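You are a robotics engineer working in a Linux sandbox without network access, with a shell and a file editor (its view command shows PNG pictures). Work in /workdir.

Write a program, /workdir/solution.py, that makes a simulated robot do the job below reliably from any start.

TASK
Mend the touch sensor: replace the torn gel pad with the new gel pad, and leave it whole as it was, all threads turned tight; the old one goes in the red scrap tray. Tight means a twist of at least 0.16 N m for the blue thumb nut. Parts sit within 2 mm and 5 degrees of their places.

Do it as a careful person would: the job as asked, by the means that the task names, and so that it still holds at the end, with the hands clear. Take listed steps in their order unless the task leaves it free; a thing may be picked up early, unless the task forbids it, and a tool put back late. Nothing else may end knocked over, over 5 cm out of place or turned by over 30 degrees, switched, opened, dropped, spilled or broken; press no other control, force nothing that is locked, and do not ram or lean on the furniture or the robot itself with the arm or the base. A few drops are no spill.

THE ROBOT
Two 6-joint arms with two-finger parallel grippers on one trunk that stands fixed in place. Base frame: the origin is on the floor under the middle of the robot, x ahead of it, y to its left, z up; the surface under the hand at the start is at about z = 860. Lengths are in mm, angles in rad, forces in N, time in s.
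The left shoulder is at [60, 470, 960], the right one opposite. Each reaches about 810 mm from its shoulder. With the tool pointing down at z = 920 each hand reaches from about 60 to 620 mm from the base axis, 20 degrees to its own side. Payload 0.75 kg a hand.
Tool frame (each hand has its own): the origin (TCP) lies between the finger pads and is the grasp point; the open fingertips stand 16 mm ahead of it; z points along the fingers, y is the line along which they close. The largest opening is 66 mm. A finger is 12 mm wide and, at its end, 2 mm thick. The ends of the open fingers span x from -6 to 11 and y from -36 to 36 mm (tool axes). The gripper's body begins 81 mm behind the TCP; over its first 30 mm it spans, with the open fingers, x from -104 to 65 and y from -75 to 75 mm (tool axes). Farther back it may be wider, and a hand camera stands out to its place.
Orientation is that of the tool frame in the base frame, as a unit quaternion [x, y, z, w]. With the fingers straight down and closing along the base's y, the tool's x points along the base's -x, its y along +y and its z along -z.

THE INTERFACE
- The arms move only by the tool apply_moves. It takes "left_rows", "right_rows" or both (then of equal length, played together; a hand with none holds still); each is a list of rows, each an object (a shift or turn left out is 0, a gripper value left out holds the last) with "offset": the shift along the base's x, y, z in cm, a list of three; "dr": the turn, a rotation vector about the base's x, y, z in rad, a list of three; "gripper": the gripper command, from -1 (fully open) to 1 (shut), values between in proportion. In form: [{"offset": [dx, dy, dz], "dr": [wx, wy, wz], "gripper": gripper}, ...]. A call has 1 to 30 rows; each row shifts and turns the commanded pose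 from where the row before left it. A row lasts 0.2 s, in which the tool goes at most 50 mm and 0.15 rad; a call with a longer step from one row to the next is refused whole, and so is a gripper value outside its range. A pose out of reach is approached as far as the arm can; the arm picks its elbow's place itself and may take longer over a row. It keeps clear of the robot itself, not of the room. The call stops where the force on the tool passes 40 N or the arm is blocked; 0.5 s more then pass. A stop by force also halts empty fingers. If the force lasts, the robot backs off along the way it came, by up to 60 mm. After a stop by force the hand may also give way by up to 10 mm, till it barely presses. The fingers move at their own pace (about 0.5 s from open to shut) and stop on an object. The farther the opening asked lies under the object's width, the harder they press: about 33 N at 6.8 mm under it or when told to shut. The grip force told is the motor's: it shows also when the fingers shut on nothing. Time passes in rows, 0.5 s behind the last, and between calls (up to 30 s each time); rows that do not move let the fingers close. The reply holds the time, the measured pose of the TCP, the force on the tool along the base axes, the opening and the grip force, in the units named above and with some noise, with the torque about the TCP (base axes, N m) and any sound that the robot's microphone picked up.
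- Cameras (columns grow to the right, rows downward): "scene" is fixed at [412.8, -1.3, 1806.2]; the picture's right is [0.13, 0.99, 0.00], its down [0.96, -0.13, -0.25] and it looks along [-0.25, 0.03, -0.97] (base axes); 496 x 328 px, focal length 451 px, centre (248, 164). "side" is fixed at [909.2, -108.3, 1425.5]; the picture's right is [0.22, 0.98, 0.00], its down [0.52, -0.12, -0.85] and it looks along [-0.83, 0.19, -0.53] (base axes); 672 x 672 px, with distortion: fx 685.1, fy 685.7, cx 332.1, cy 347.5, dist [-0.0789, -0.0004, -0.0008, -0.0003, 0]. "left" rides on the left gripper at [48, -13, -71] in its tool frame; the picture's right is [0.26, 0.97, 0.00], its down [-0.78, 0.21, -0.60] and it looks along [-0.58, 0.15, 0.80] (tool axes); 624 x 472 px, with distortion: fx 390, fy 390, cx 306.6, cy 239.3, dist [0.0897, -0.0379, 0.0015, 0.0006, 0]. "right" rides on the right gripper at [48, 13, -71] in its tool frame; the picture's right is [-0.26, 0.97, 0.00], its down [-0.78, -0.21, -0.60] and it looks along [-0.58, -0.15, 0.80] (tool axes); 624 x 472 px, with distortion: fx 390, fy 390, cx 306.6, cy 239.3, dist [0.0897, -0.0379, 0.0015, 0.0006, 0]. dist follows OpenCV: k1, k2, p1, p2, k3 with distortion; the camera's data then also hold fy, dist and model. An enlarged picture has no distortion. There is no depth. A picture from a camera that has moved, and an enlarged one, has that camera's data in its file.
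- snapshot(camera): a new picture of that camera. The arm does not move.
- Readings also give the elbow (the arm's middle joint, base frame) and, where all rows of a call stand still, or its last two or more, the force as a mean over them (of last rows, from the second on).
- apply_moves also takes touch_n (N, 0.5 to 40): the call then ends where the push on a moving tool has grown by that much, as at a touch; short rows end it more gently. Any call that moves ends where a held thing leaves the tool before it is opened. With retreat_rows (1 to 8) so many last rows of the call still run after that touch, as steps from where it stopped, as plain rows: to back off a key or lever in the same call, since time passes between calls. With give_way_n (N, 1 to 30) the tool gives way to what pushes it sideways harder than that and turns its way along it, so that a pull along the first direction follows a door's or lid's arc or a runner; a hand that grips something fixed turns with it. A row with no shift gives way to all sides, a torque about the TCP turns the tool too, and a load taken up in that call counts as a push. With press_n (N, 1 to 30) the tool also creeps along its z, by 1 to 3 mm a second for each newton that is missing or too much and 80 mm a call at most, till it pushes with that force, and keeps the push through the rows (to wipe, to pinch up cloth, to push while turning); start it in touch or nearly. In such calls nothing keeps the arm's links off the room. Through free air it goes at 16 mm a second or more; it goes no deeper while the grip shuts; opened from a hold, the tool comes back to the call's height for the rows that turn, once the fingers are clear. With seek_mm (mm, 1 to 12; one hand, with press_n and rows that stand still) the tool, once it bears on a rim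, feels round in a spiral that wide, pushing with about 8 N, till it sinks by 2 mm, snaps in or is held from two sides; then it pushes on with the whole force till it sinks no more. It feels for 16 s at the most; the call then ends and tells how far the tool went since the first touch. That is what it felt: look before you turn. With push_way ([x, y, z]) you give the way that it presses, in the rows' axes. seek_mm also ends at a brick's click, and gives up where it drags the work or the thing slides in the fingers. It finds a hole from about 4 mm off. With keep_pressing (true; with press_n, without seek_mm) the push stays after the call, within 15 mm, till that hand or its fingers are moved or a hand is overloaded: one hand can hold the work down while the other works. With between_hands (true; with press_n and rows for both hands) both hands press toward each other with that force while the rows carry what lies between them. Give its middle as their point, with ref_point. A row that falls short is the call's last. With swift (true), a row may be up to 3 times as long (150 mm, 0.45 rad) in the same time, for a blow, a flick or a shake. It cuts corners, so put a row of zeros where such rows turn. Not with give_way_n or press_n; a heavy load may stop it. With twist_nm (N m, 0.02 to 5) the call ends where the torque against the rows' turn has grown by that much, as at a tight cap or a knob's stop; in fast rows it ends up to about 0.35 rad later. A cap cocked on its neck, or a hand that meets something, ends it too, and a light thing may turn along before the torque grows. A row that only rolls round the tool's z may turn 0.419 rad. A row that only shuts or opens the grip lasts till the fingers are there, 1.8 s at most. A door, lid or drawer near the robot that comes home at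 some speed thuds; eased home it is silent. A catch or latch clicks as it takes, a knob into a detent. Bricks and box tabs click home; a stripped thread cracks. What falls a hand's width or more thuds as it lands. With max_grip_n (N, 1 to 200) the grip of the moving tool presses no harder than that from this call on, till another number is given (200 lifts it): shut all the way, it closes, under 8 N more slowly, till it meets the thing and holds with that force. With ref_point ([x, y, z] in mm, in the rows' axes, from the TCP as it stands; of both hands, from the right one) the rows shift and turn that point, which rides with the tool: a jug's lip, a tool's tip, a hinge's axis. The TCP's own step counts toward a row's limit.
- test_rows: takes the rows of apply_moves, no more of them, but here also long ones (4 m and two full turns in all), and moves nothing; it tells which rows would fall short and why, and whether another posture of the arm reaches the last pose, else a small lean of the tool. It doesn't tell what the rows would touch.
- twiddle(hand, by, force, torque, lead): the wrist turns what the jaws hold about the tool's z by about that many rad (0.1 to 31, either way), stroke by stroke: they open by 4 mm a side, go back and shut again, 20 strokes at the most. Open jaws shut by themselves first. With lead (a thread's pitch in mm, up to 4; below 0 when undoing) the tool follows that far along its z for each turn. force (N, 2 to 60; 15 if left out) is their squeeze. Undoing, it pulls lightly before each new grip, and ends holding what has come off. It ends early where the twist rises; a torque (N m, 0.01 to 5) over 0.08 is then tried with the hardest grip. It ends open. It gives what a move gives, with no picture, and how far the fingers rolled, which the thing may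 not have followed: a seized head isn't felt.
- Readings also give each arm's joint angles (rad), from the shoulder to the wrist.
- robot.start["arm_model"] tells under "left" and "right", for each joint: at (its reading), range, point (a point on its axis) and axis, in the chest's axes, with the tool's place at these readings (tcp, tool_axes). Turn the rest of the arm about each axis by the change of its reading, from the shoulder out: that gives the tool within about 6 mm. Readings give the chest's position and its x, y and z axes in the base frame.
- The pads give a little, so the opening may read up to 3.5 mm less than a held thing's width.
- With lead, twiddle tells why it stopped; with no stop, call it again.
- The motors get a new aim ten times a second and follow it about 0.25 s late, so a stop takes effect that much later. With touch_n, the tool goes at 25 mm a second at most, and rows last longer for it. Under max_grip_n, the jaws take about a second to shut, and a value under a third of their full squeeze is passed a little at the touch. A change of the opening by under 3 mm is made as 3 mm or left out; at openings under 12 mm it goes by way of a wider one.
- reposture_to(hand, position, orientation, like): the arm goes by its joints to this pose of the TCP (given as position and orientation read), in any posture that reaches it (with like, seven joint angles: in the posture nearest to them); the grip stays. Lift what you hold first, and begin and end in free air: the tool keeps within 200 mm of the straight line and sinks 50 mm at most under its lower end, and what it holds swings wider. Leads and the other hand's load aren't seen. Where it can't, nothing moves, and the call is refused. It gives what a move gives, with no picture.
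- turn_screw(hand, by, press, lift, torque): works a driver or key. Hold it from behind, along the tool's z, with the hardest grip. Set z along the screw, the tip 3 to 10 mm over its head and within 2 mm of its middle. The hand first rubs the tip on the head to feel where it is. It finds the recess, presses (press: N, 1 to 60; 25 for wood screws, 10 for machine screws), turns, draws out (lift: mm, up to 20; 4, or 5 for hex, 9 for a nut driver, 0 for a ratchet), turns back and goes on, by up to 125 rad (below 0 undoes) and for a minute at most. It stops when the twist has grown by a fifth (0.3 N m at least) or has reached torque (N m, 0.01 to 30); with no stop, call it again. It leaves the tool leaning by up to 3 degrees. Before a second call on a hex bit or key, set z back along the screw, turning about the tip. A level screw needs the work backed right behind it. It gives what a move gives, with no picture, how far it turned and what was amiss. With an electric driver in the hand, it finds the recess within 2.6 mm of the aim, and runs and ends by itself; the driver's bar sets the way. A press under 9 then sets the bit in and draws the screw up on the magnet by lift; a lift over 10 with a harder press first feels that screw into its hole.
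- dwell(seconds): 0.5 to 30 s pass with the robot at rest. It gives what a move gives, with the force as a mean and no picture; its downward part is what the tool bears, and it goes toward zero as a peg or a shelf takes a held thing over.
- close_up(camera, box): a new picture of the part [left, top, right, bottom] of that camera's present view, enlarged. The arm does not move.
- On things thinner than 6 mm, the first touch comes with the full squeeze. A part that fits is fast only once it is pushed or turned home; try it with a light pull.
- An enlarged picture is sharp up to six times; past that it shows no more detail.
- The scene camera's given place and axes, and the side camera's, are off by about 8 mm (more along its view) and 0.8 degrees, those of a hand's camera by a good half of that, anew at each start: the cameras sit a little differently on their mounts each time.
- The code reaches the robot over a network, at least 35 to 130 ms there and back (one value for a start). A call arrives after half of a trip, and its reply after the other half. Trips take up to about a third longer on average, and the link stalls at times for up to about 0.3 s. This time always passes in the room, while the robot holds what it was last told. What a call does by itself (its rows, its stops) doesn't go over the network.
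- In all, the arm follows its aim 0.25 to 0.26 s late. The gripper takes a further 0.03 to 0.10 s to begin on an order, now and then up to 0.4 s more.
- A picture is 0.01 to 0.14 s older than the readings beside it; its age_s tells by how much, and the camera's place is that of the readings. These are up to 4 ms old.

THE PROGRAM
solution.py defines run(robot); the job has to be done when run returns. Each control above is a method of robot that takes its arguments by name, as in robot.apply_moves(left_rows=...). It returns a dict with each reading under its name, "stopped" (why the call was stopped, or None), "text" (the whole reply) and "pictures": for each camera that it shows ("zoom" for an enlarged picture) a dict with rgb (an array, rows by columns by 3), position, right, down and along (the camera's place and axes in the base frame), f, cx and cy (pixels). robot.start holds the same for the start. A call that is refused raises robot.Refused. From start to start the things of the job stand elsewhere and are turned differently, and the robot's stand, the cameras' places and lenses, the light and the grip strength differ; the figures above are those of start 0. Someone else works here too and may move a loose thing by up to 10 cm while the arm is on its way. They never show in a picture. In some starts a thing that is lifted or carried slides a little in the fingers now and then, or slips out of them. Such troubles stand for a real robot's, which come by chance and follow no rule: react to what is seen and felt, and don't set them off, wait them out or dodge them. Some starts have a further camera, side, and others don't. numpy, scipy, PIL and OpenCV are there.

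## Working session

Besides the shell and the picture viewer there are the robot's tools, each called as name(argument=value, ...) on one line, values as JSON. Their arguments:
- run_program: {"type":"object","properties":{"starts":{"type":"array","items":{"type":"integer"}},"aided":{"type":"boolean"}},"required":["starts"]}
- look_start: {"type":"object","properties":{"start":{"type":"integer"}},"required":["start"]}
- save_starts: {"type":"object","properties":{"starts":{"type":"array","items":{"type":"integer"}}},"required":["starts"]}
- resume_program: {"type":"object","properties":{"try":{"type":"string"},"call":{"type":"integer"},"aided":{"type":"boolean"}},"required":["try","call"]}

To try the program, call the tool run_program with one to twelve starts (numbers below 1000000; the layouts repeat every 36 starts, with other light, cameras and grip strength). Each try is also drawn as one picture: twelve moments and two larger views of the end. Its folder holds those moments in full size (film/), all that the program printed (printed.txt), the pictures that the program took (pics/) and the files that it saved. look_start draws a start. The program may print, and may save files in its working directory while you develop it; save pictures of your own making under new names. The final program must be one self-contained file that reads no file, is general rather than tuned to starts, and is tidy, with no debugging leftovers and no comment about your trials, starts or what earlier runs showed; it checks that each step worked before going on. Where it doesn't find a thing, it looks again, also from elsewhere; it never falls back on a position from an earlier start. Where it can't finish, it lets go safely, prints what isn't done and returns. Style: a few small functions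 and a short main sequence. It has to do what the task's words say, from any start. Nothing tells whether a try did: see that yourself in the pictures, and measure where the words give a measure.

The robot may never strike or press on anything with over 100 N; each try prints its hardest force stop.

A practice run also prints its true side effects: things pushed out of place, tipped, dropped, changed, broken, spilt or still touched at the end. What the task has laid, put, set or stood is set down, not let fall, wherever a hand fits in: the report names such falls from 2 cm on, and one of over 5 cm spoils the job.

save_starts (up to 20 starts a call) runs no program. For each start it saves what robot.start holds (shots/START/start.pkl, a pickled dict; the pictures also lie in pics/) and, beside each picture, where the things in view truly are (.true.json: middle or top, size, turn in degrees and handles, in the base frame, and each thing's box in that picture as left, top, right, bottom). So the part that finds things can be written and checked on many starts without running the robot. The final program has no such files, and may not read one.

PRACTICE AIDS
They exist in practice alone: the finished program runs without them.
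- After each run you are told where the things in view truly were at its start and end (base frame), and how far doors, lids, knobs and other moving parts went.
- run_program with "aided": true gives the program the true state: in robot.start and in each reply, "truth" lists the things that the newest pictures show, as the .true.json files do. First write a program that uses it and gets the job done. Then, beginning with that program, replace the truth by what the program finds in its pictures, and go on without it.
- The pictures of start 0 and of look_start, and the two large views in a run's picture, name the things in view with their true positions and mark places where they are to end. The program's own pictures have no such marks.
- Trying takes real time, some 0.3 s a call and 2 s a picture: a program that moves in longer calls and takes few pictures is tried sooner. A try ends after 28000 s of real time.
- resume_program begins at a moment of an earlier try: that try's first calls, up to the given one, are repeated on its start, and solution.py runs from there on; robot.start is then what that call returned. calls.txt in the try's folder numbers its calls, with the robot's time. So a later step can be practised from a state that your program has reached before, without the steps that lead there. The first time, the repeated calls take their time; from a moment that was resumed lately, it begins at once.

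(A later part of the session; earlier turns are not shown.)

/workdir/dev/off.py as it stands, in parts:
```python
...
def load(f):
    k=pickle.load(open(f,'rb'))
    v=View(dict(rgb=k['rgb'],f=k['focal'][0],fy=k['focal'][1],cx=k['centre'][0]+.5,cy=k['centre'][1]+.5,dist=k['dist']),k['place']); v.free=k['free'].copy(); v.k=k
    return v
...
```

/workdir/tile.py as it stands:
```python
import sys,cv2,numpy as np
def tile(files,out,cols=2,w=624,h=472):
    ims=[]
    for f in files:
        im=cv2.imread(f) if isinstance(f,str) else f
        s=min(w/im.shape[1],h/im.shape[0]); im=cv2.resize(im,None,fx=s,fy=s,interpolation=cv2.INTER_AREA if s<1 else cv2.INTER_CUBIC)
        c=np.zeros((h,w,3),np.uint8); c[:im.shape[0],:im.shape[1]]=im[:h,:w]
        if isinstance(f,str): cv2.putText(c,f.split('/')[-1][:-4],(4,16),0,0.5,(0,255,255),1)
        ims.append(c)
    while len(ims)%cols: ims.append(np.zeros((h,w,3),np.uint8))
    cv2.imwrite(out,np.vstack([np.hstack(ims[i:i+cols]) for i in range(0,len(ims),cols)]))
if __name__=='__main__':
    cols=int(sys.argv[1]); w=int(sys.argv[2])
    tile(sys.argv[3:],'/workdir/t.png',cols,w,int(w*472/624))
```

View /workdir/start0/pics/000_side.png

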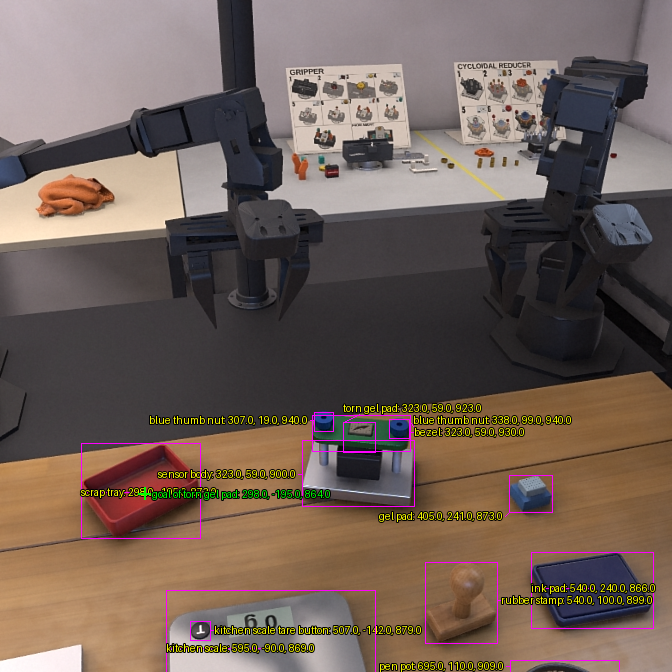

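View /workdir/m_scene0.png

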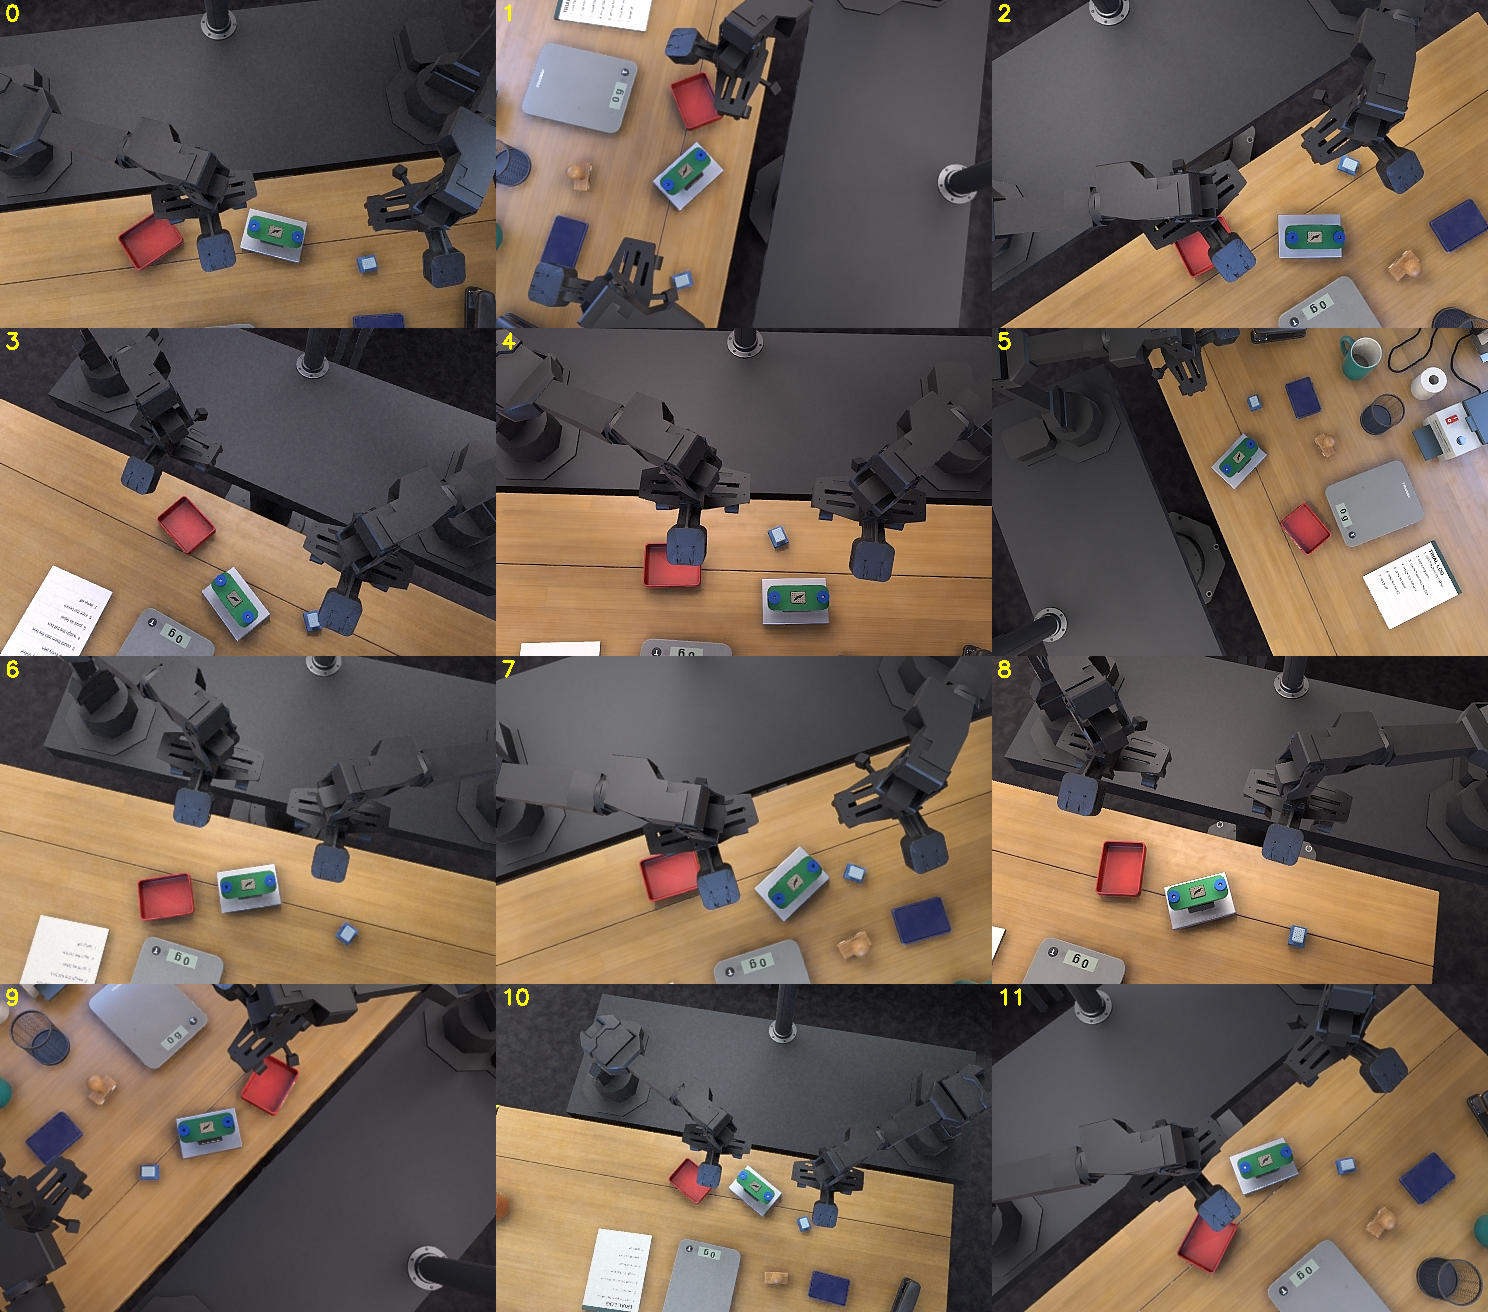

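```bash
cd /workdir; sed -n 237,400p dev/core.py; echo -----; cat dev/e7.py; echo ----; cat dev/e8.py
```

```text
class Hand:
    """One arm. Its poses are the readings, with the skew that its camera finds taken out of the orientation."""

    def __init__(self, robot, side):
        self.robot, self.side = robot, side
        self.shoulder = np.add(robot.start["arm_model"][side]["point"][1], robot.start["chest position"])
        self.skew, self.mount, self.reply = np.eye(3), None, robot.start
        self.aim = DOWN
        self.told_mount = inv(self.pose) @ camera_place(robot.start["pictures"][side])

    def reading(self, name):
        return np.array(self.reply[f"{self.side}_{name}"])

    @property
    def pose(self):
        return pose(self.reading("position"), self.skew @ Rotation.from_quat(self.reading("orientation")).as_matrix())

    def rows(self, rows, **options):
        for i in range(0, len(rows), 30):
            for row in rows[i:i + 30]:
                self.aim = turn(row.get("dr", [0, 0, 0])) @ self.aim
            self.reply = self.robot.apply_moves(**{self.side + "_rows": rows[i:i + 30]}, **options)
            if self.reply["stopped"]:
                break

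    def shift(self, step, pace=25.0, rest=1, **options):
        step = np.r_[step, 0, 0, 0][:6]
        step[3:] = self.skew.T @ step[3:]
        count = int(max(norm(step[:3]) / pace, norm(step[3:]) / 0.13)) + 1
        unit = np.array([0.1] * 3 + [0.001] * 3)
        parts = np.diff(np.round(np.linspace(0, step, count + 1) / unit) * unit, axis=0)
        rows = [{"offset": list(part[:3] / 10), "dr": list(part[3:])} for part in parts]
        self.rows(rows + [{"offset": [0, 0, 0]}] * rest, **options)

    def move(self, goal, pace=25.0):
        self.shift(step_to(goal, self.pose), pace, rest=2)

    def settle(self, goal, within=0.5, tries=12):
        """Creep up on a pose against the joints' friction."""
        for k in range(tries):
            miss = step_to(goal, self.pose)
            wrong = np.repeat([norm(miss[:2]) > within, abs(miss[2]) > 2, norm(miss[3:]) > 0.012], [2, 1, 3])
            if not wrong.any():
                return k
            self.shift(miss * wrong * [0.7, 0.7, 0.8, 0.7, 0.7, 0.7], 8, rest=0)
        return tries

    def roll(self, angle, pace=0.4, rise=0.0, **options):
        """Turn the wrist alone; above 0 is anticlockwise as seen from above."""
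        count = int(abs(angle) / pace) + 1
        self.rows([{"dr": list(-self.aim[:, 2] * angle / count), "offset": [0, 0, rise / count / 10]}] * count, **options)

    def glide(self, goal, within=1.0, stride=5.0, tries=12):
        """Come down on a pose, mending the sideways miss on the way."""
        for k in range(tries):
            miss = step_to(goal, self.pose)[:3]
            if norm(miss[:2]) < within and miss[2] > -1:
                break
            self.shift(np.r_[0.7 * miss[:2], np.clip(miss[2], -stride, 0)], 8, rest=0)
            note('      glide', miss)
        return k

    def jaws(self, opening, **options):
        self.rows([{"gripper": 1 - opening / 33}], **options)

    def view(self):
        picture = self.robot.snapshot(camera=self.side)["pictures"][self.side]
        jaws = fingers(float(self.reading("gripper_width")))
        if self.mount is None:
            view = View(picture, self.told_mount)
            shifts = grid(*[np.arange(-9, 9.1, 1.2)] * 2, np.arange(-18, 18.1, 2)) @ self.told_mount[:3, :3].T
            T, match = view.locate(jaws, pose(), [8, 8, 8, 0.006, 0.006, 0.006], shifts)
            self.mount = inv(T) @ self.told_mount
            note(self.side, "mount", T[:3, 3], match)
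        view = View(picture, self.pose @ self.mount)
        view.cover(jaws, self.pose)
        return view
-----
def q6(h): return float(h.reading('joint angles')[6])
def run(robot):
    L=Hand(robot,'left'); R=Hand(robot,'right'); R.move(pose([300,-400,1100],DOWN))
    b=thing(robot.start,'sensor body')[0]; S=level(b['centre'][:2]+[TABLE],np.radians(b['yaw']))
    L.move(above(S,0,150)); S=sight(L,WHOLE,S,24,np.radians([-6,-3,0,3,6]),tilt=.1)
    shape=list(WHOLE)
    for x,park in((-STUD,(300,200)),(STUD,(345,200))):
        L.jaws(66); L.move(above(S,0,130)); S=sight(L,shape,S)
        L.move(above(S,x,112)); L.glide(above(S,x,105),2); S=sight(L,shape,S,tilt=.003); state(L)
        L.jaws(34)
        L.glide(above(S,x,79),0.6); state(L); keep(L,L.view(),'around')
        q0=q6(L); L.roll(-2.7-q0); state(L,'wound')
        for k in range(8):
            L.jaws(0,max_grip_n=200 if k==0 else 12); state(L,'shut')
            if k==0:
                for j in range(5): L.roll(0.1,0.1); state(L,'slow')
            L.roll(2.7-q6(L)); state(L,'turned')
            L.jaws(32); L.roll(-2.7-q6(L) if k<7 else q0-q6(L)); state(L,'back')
            if k>5: side(robot,apply(S,[x,0,80]),'tw',40)
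        note(L.settle(above(S,x,84),1)); keep(L,L.view(),'loose'); state(L)
        L.jaws(0,max_grip_n=200); state(L,'grip'); L.shift([0,0,35],4); state(L,'lifted'); keep(L,L.view(),'nut_held'); side(robot,apply(S,[x,0,95]),'up',40)
        P=level([*park,S[2,3]],yaw_of(S))
        L.move(above(P,0,110)); L.move(above(P,0,25)); L.glide(above(P,0,16),2); state(L,'over'); keep(L,L.view(),'over_table')
        for j in range(6):
            L.shift([0,0,-4],4,rest=0); state(L,'down')
        L.jaws(40); state(L,'released'); L.shift([0,0,40]); keep(L,L.view(),'nut_table'); L.shift([0,0,80]); side(robot,apply(P,[0,0,5]),'parked',40)
        shape=BODY+bezel_shape(66)+(nut_shape(STUD,74) if x<0 else [])
    L.jaws(66); L.move(above(S,0,130)); S=sight(L,shape,S)
    L.move(above(S,0,100,0)); L.glide(above(S,0,95,0),2); S=sight(L,shape,S,tilt=.003); L.jaws(56)
    L.glide(above(S,0,67,0),1,7); state(L); keep(L,L.view(),'bezel_around')
    L.jaws(0); state(L,'grip'); keep(L,L.view(),'bezel_grip'); L.shift([0,0,40],3); state(L,'lifted'); keep(L,L.view(),'bezel_held'); side(robot,apply(S,[0,0,80]),'up',65)
    P=level([310,300,S[2,3]],yaw_of(S))
    L.move(above(P,0,110,0)); L.move(above(P,0,25,0)); L.glide(above(P,0,14,0),2); state(L,'over'); keep(L,L.view(),'over_table')
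    for j in range(6):
        L.shift([0,0,-4],4,rest=0); state(L,'down')
    L.jaws(60); state(L,'released'); L.shift([0,0,60]); keep(L,L.view(),'bezel_table'); L.shift([0,0,70]); side(robot,apply(P,[0,0,5]),'parked',65)
    L.jaws(66)
    for yaw,y in((np.pi/2,0),(np.pi/2,20),(0,0),(np.pi,0)):
        L.move(above(S,0,115,yaw,y)); keep(L,L.view(),'open_sensor',T=S)
    side(robot,apply(S,[0,0,60]),'open',55)
----
def lower(L,P,z,yaw,name):
    L.move(above(P,0,110,yaw)); L.move(above(P,0,z+14,yaw)); state(L,'over')
    L.shift([0,0,-30],3,rest=0,touch_n=5); state(L,'touched'); note(extra(L.reply))
def run(robot):
    L,R=revive(robot,0,'/workdir/runs/011_start0/015_around.pkl')
    S=level([327.97,58.24,857.78],np.radians(-112.34)); x=STUD
    L.settle(above(S,x,82),1); q0=q6(L); state(L)
    L.jaws(0,max_grip_n=2); state(L,'weak'); L.shift([0,0,20],3); state(L,'test lift'); note(extra(L.reply)); side(robot,apply(S,[x,0,95]),'test',40)
    L.jaws(32); L.settle(above(S,x,95),1); L.glide(above(S,x,84),1); L.shift([0,0,4]); state(L)
    L.roll(-2.9-q6(L)); L.jaws(0,max_grip_n=12); L.roll(2.9-q6(L)); L.jaws(32); L.roll(q0-q6(L)); state(L)
    L.jaws(0,max_grip_n=2); state(L,'weak'); L.shift([0,0,20],3); state(L,'test lift'); note(extra(L.reply)); side(robot,apply(S,[x,0,95]),'test',40)
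    if L.reading('gripper_width')<15: return
    L.jaws(0,max_grip_n=200); state(L,'firm'); L.shift([0,0,15]); keep(L,L.view(),'nut_held')
    P=level([345,200,S[2,3]],yaw_of(S)); lower(L,P,4,np.pi/2,'nut')
    L.jaws(40); state(L,'released'); L.shift([0,0,40]); keep(L,L.view(),'nut_table'); L.shift([0,0,80])
    shape=BODY+bezel_shape(66)+[Prism(disc(6,x),74,81,'tu') for x in(-STUD,STUD)]
    L.jaws(66); L.move(above(S,0,130)); S=sight(L,shape,S)
    L.move(above(S,0,100,0)); L.glide(above(S,0,95,0),2); S=sight(L,shape,S,tilt=.003); L.jaws(56)
    L.glide(above(S,0,68,0),1,7); L.shift([0,0,4]); state(L); keep(L,L.view(),'bezel_around')
    L.jaws(0); state(L,'grip'); keep(L,L.view(),'bezel_grip'); L.shift([0,0,40],3); state(L,'lifted'); keep(L,L.view(),'bezel_held'); side(robot,apply(S,[0,0,80]),'up',65)
    P=level([310,300,S[2,3]],yaw_of(S)); lower(L,P,2,0,'bezel')
    L.jaws(60); state(L,'released'); L.shift([0,0,60]); keep(L,L.view(),'bezel_table'); L.shift([0,0,70]); side(robot,apply(P,[0,0,5]),'parked',65)
    L.jaws(66)
    for yaw,y in((np.pi/2,0),(np.pi/2,20),(np.pi,0),(0,0)):
        L.move(above(S,0,115,yaw,y)); keep(L,L.view(),'open_sensor',T=S)
    side(robot,apply(S,[0,0,60]),'open',55)
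```

```bash
cd /workdir; cat dev/c2.py; echo ----; cat dev/off.py; ls runs/013_start0 runs/012_start0 runs/011_start0; python3 -c "
import pickle
s=pickle.load(open('shots/0/start.pkl','rb'))
print(s.keys()); 
for h in ['left','right']: print(s['arm_model'][h])
"
```

```text
exec(open('/workdir/dev/off.py').read())
ims=[]
for i in (0,2,10,12,14,16,20,22,26,30,32,34,5,19,31,35):
    s=pickle.load(open(f'/workdir/shots/{i}/start.pkl','rb')); v=View(s['pictures']['scene'])
    G=np.stack(np.meshgrid(np.arange(150,760,4.),np.arange(-450,750,4.),[TABLE],indexing='ij'),-1)[:,:,0]
    top=v.read(cv2.medianBlur(v.rgb,5),v.project(G),cv2.BORDER_CONSTANT)
    h,sa,va=np.moveaxis(cv2.cvtColor(top,cv2.COLOR_RGB2HSV).astype(int),2,0)
    wood=(h>=8)&(h<=25)&(sa>50)&(va>60)
    t=np.log(top[...,1].astype(np.float32)+15); rough=cv2.morphologyEx(t,cv2.MORPH_GRADIENT,np.ones((2,2)))>0.12
    o=top[:,:,::-1].copy(); o[~wood]=o[~wood]//2+[100,0,0]; o[wood&rough]=(0,0,255); cv2.putText(o,str(i),(4,20),0,.7,(0,255,255),2); ims.append(o)
tile(ims,'/workdir/t.png',3,600,306)
----
import sys,pickle,glob; sys.path.insert(0,'/workdir')
exec(open('/workdir/dev/core.py').read())
from tile import tile
np.set_printoptions(precision=2,suppress=True,linewidth=200)
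def note(*a): pass
def load(f):
    k=pickle.load(open(f,'rb'))
    v=View(dict(rgb=k['rgb'],f=k['focal'][0],fy=k['focal'][1],cx=k['centre'][0]+.5,cy=k['centre'][1]+.5,dist=k['dist']),k['place']); v.free=k['free'].copy(); v.k=k
    return v
def draw(v,items,scale=1,crop=None):
    im=cv2.resize(v.rgb[:,:,::-1],None,fx=scale,fy=scale,interpolation=cv2.INTER_CUBIC); al=[]
    for shape,T in items:
        pts,pix,n,seen=v.outline(shape,T,1.0); pix,n=pix[seen],n[seen]
        if not len(pix): continue
        off,st=v.edge_near(pix,n,3); al.append(pix)
        for (u,w),g in zip((pix+.5)*scale,(abs(off)<1)&(st>.054)): cv2.circle(im,(int(u),int(w)),0 if scale<2 else 1,(0,255,255) if g else (0,0,255),-1)
    if crop and al:
        al=np.vstack(al)*scale; lo=(al.min(0)-20).clip(0).astype(int); hi=(al.max(0)+20).astype(int); im=im[lo[1]:hi[1],lo[0]:hi[0]]
    return im
def refine(make,par,views,poses,rounds=5,prior=1.5):
    names=list(par); p0=np.array([par[n] for n in names],float); p=p0.copy(); poses=list(poses)
    for it in range(rounds):
        H=np.eye(len(p))/prior**2; g=-(p-p0)/prior**2; qs=[]
        for i,v in enumerate(views):
            sh=make(dict(zip(names,p)),v); T,q=v.fit(sh,poses[i],[10,10,10,.1,.1,.1],(4,3,2) if it else (8,5,3,2)); poses[i]=T; qs.append(q)
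            eye=apply(inv(T),v.place[:3,3]); pts,pix,n,seen=v.outline(sh,T,.8); pts,pix,n=pts[seen],pix[seen],n[seen]
            off,st=v.edge_near(pix,n,4 if it<2 else 2); w=((st-.03)/.08).clip(0,1)/(1+(off/(1.5 if it<2 else .7))**2)**2
            J=np.stack([((v.project(apply(shifted(T,d),pts))-pix)*n).sum(1)/d.sum() for d in np.diag([.01]*3+[1e-4]*3)],1)
            K=[]
            for j in range(len(p)):
                pp=p.copy(); pp[j]+=.1; s2=make(dict(zip(names,pp)),v); rows=np.vstack([part.edges(eye,.1) for part in s2])
                from scipy.spatial import cKDTree
                _,ix=cKDTree(rows[:,:3]).query(pts); d=rows[ix,:3]-pts; d-=rows[ix,3:]*(d*rows[ix,3:]).sum(1)[:,None]; d[norm(d,axis=1)>.16]=0
                K.append(((v.project(apply(T,pts+d))-pix)*n).sum(1)/.1)
            K=np.array(K).T; A=J.T@(J*w[:,None])+1e-3*np.eye(6); B=J.T@(K*w[:,None])
            H+=K.T@(K*w[:,None])-B.T@np.linalg.solve(A,B); g+=K.T@(w*off)-B.T@np.linalg.solve(A,J.T@(w*off))
        p+=np.linalg.solve(H,g)
    sd=np.sqrt(np.diag(inv(H)))
    print(' '.join(f'{n}={a:.2f}({b:.2f})' for n,a,b in zip(names,p,sd)),np.array(qs))
    return dict(zip(names,p)),poses
runs/011_start0:
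001_look.jpg
001_look.pkl
002_look.jpg
002_look.pkl
003_look.jpg
003_look.pkl
004_around.jpg
004_around.pkl
005_side_tw.jpg
006_side_tw.jpg
007_loose.jpg
007_loose.pkl
008_nut_held.jpg
008_nut_held.pkl
009_side_up.jpg
010_over_table.jpg
010_over_table.pkl
011_nut_table.jpg
011_nut_table.pkl
012_side_parked.jpg
013_look.jpg
013_look.pkl
014_look.jpg
014_look.pkl
015_around.jpg
015_around.pkl
016_side_tw.jpg
017_side_tw.jpg
018_loose.jpg
018_loose.pkl
019_nut_held.jpg
019_nut_held.pkl
020_side_up.jpg
021_over_table.jpg
021_over_table.pkl
022_nut_table.jpg
022_nut_table.pkl
023_side_parked.jpg
024_look.jpg
024_look.pkl
025_look.jpg
025_look.pkl
026_bezel_around.jpg
026_bezel_around.pkl
027_bezel_grip.jpg
027_bezel_grip.pkl
028_bezel_held.jpg
028_bezel_held.pkl
029_side_up.jpg
030_over_table.jpg
030_over_table.pkl
031_bezel_table.jpg
031_bezel_table.pkl
032_side_parked.jpg
033_open_sensor.jpg
033_open_sensor.pkl
034_open_sensor.jpg
034_open_sensor.pkl
035_open_sensor.jpg
035_open_sensor.pkl
036_open_sensor.jpg
036_open_sensor.pkl
037_side_open.jpg
calls.txt
film
film.png
log.txt
pics
printed.txt
solution.py

runs/012_start0:
001_side_test.jpg
002_side_test.jpg
003_nut_held.jpg
003_nut_held.pkl
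004_nut_table.jpg
004_nut_table.pkl
005_look.jpg
005_look.pkl
006_look.jpg
006_look.pkl
007_bezel_around.jpg
007_bezel_around.pkl
008_bezel_grip.jpg
008_bezel_grip.pkl
009_bezel_held.jpg
009_bezel_held.pkl
010_side_up.jpg
011_bezel_table.jpg
011_bezel_table.pkl
012_side_parked.jpg
013_open_sensor.jpg
013_open_sensor.pkl
014_open_sensor.jpg
014_open_sensor.pkl
015_open_sensor.jpg
015_open_sensor.pkl
016_open_sensor.jpg
016_open_sensor.pkl
017_side_open.jpg
calls.txt
film
film.png
log.txt
pics
printed.txt
solution.py

runs/013_start0:
001_pad_above.jpg
001_pad_above.pkl
002_pad_around.jpg
002_pad_around.pkl
003_pad_held.jpg
003_pad_held.pkl
004_pad_held.jpg
004_pad_held.pkl
005_side_up.jpg
006_old_table.jpg
006_old_table.pkl
007_bare.jpg
007_bare.pkl
008_bare.jpg
008_bare.pkl
009_bare.jpg
009_bare.pkl
010_bare.jpg
010_bare.pkl
011_bare.jpg
011_bare.pkl
012_side_bare.jpg
013_new.jpg
013_new.pkl
014_new.jpg
014_new.pkl
015_new.jpg
015_new.pkl
016_new.jpg
016_new.pkl
017_tray.jpg
017_tray.pkl
018_tray.jpg
018_tray.pkl
calls.txt
film
film.png
log.txt
pics
printed.txt
solution.py
dict_keys(['stopped', 'text', 't', 'left_position', 'left_orientation', 'left_contact_force', 'left_wrist_torque', 'left_gripper_width', 'left_finger_force', 'left_joint angles', 'left_elbow', 'right_position', 'right_orientation', 'right_contact_force', 'right_wrist_torque', 'right_gripper_width', 'right_finger_force', 'right_joint angles', 'right_elbow', 'chest position', 'chest axes', 'pictures', 'arm_model'])
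{'at': [0.67405, -0.01222, 0.0, 1.50831, 0.0014, 1.65998, 0.67195], 'range': [[-3.05433, 3.05433], [-1.81514, 1.22173], [0.0, 0.0], [0.03491, 3.10669], [-3.05433, 3.05433], [-1.8326, 2.19911], [-3.05433, 3.05433]], 'point': [[60.0, 470.0, -48.0], [60.0, 470.0, 0.0], [60.0, 470.0, 0.0], [103.7, 435.1, 300.7], [259.5, 310.6, 315.6], [337.4, 248.4, 323.1], [336.1, 249.2, 218.3]], 'axis': [[0.0, 0.0, -1.0], [0.6242, 0.7813, 0.0], [0.0, 0.0, 0.0], [0.6242, 0.7813, 0.0], [-0.7791, 0.6224, -0.0745], [0.6242, 0.7812, -0.0014], [0.0123, -0.008, 0.9999]], 'slides': [False, False, False, False, False, False, False], 'tcp': [335.0, 250.0, 123.3], 'tool_axes': [[-0.9999, 0.0015, 0.0115], [0.0015, 1.0, 0.008], [-0.0115, 0.008, -0.9999]]}
{'at': [1.07373, 0.42272, 0.0, 0.90338, 0.00227, 1.8326, 1.06744], 'range': [[-3.05433, 3.05433], [-1.81514, 1.22173], [0.0, 0.0], [0.03491, 3.10669], [-3.05433, 3.05433], [-1.8326, 2.19911], [-3.05433, 3.05433]], 'point': [[60.0, -470.0, -48.1], [60.0, -470.0, 0.0], [60.0, -470.0, 0.0], [144.6, -314.1, 249.2], [237.1, -143.5, 297.6], [283.4, -58.2, 321.8], [282.3, -59.7, 217.1]], 'axis': [[0.0, 0.0, 1.0], [-0.879, 0.4768, 0.0], [0.0, 0.0, 0.0], [-0.879, 0.4768, 0.0], [0.4626, 0.8528, 0.2422], [-0.8793, 0.4763, 0.0022], [-0.0101, -0.014, -0.9999]], 'slides': [False, False, False, False, False, False, False], 'tcp': [281.4, -61.0, 122.1], 'tool_axes': [[-0.9999, -0.0061, 0.0094], [-0.0063, 0.9999, -0.0139], [-0.0093, -0.014, -0.9999]]}
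```

```bash
cd /workdir; python3 tile.py 4 400 runs/011_start0/001_look.jpg runs/011_start0/003_look.jpg runs/011_start0/004_around.jpg runs/012_start0/003_nut_held.jpg runs/012_start0/006_look.jpg runs/012_start0/009_bezel_held.jpg runs/013_start0/001_pad_above.jpg runs/013_start0/003_pad_held.jpg runs/013_start0/004_pad_held.jpg runs/013_start0/013_new.jpg runs/013_start0/015_new.jpg runs/013_start0/017_tray.jpg runs/012_start0/004_nut_table.jpg runs/012_start0/011_bezel_table.jpg runs/013_start0/009_bare.jpg runs/013_start0/018_tray.jpg
```

```text
(no output)
```

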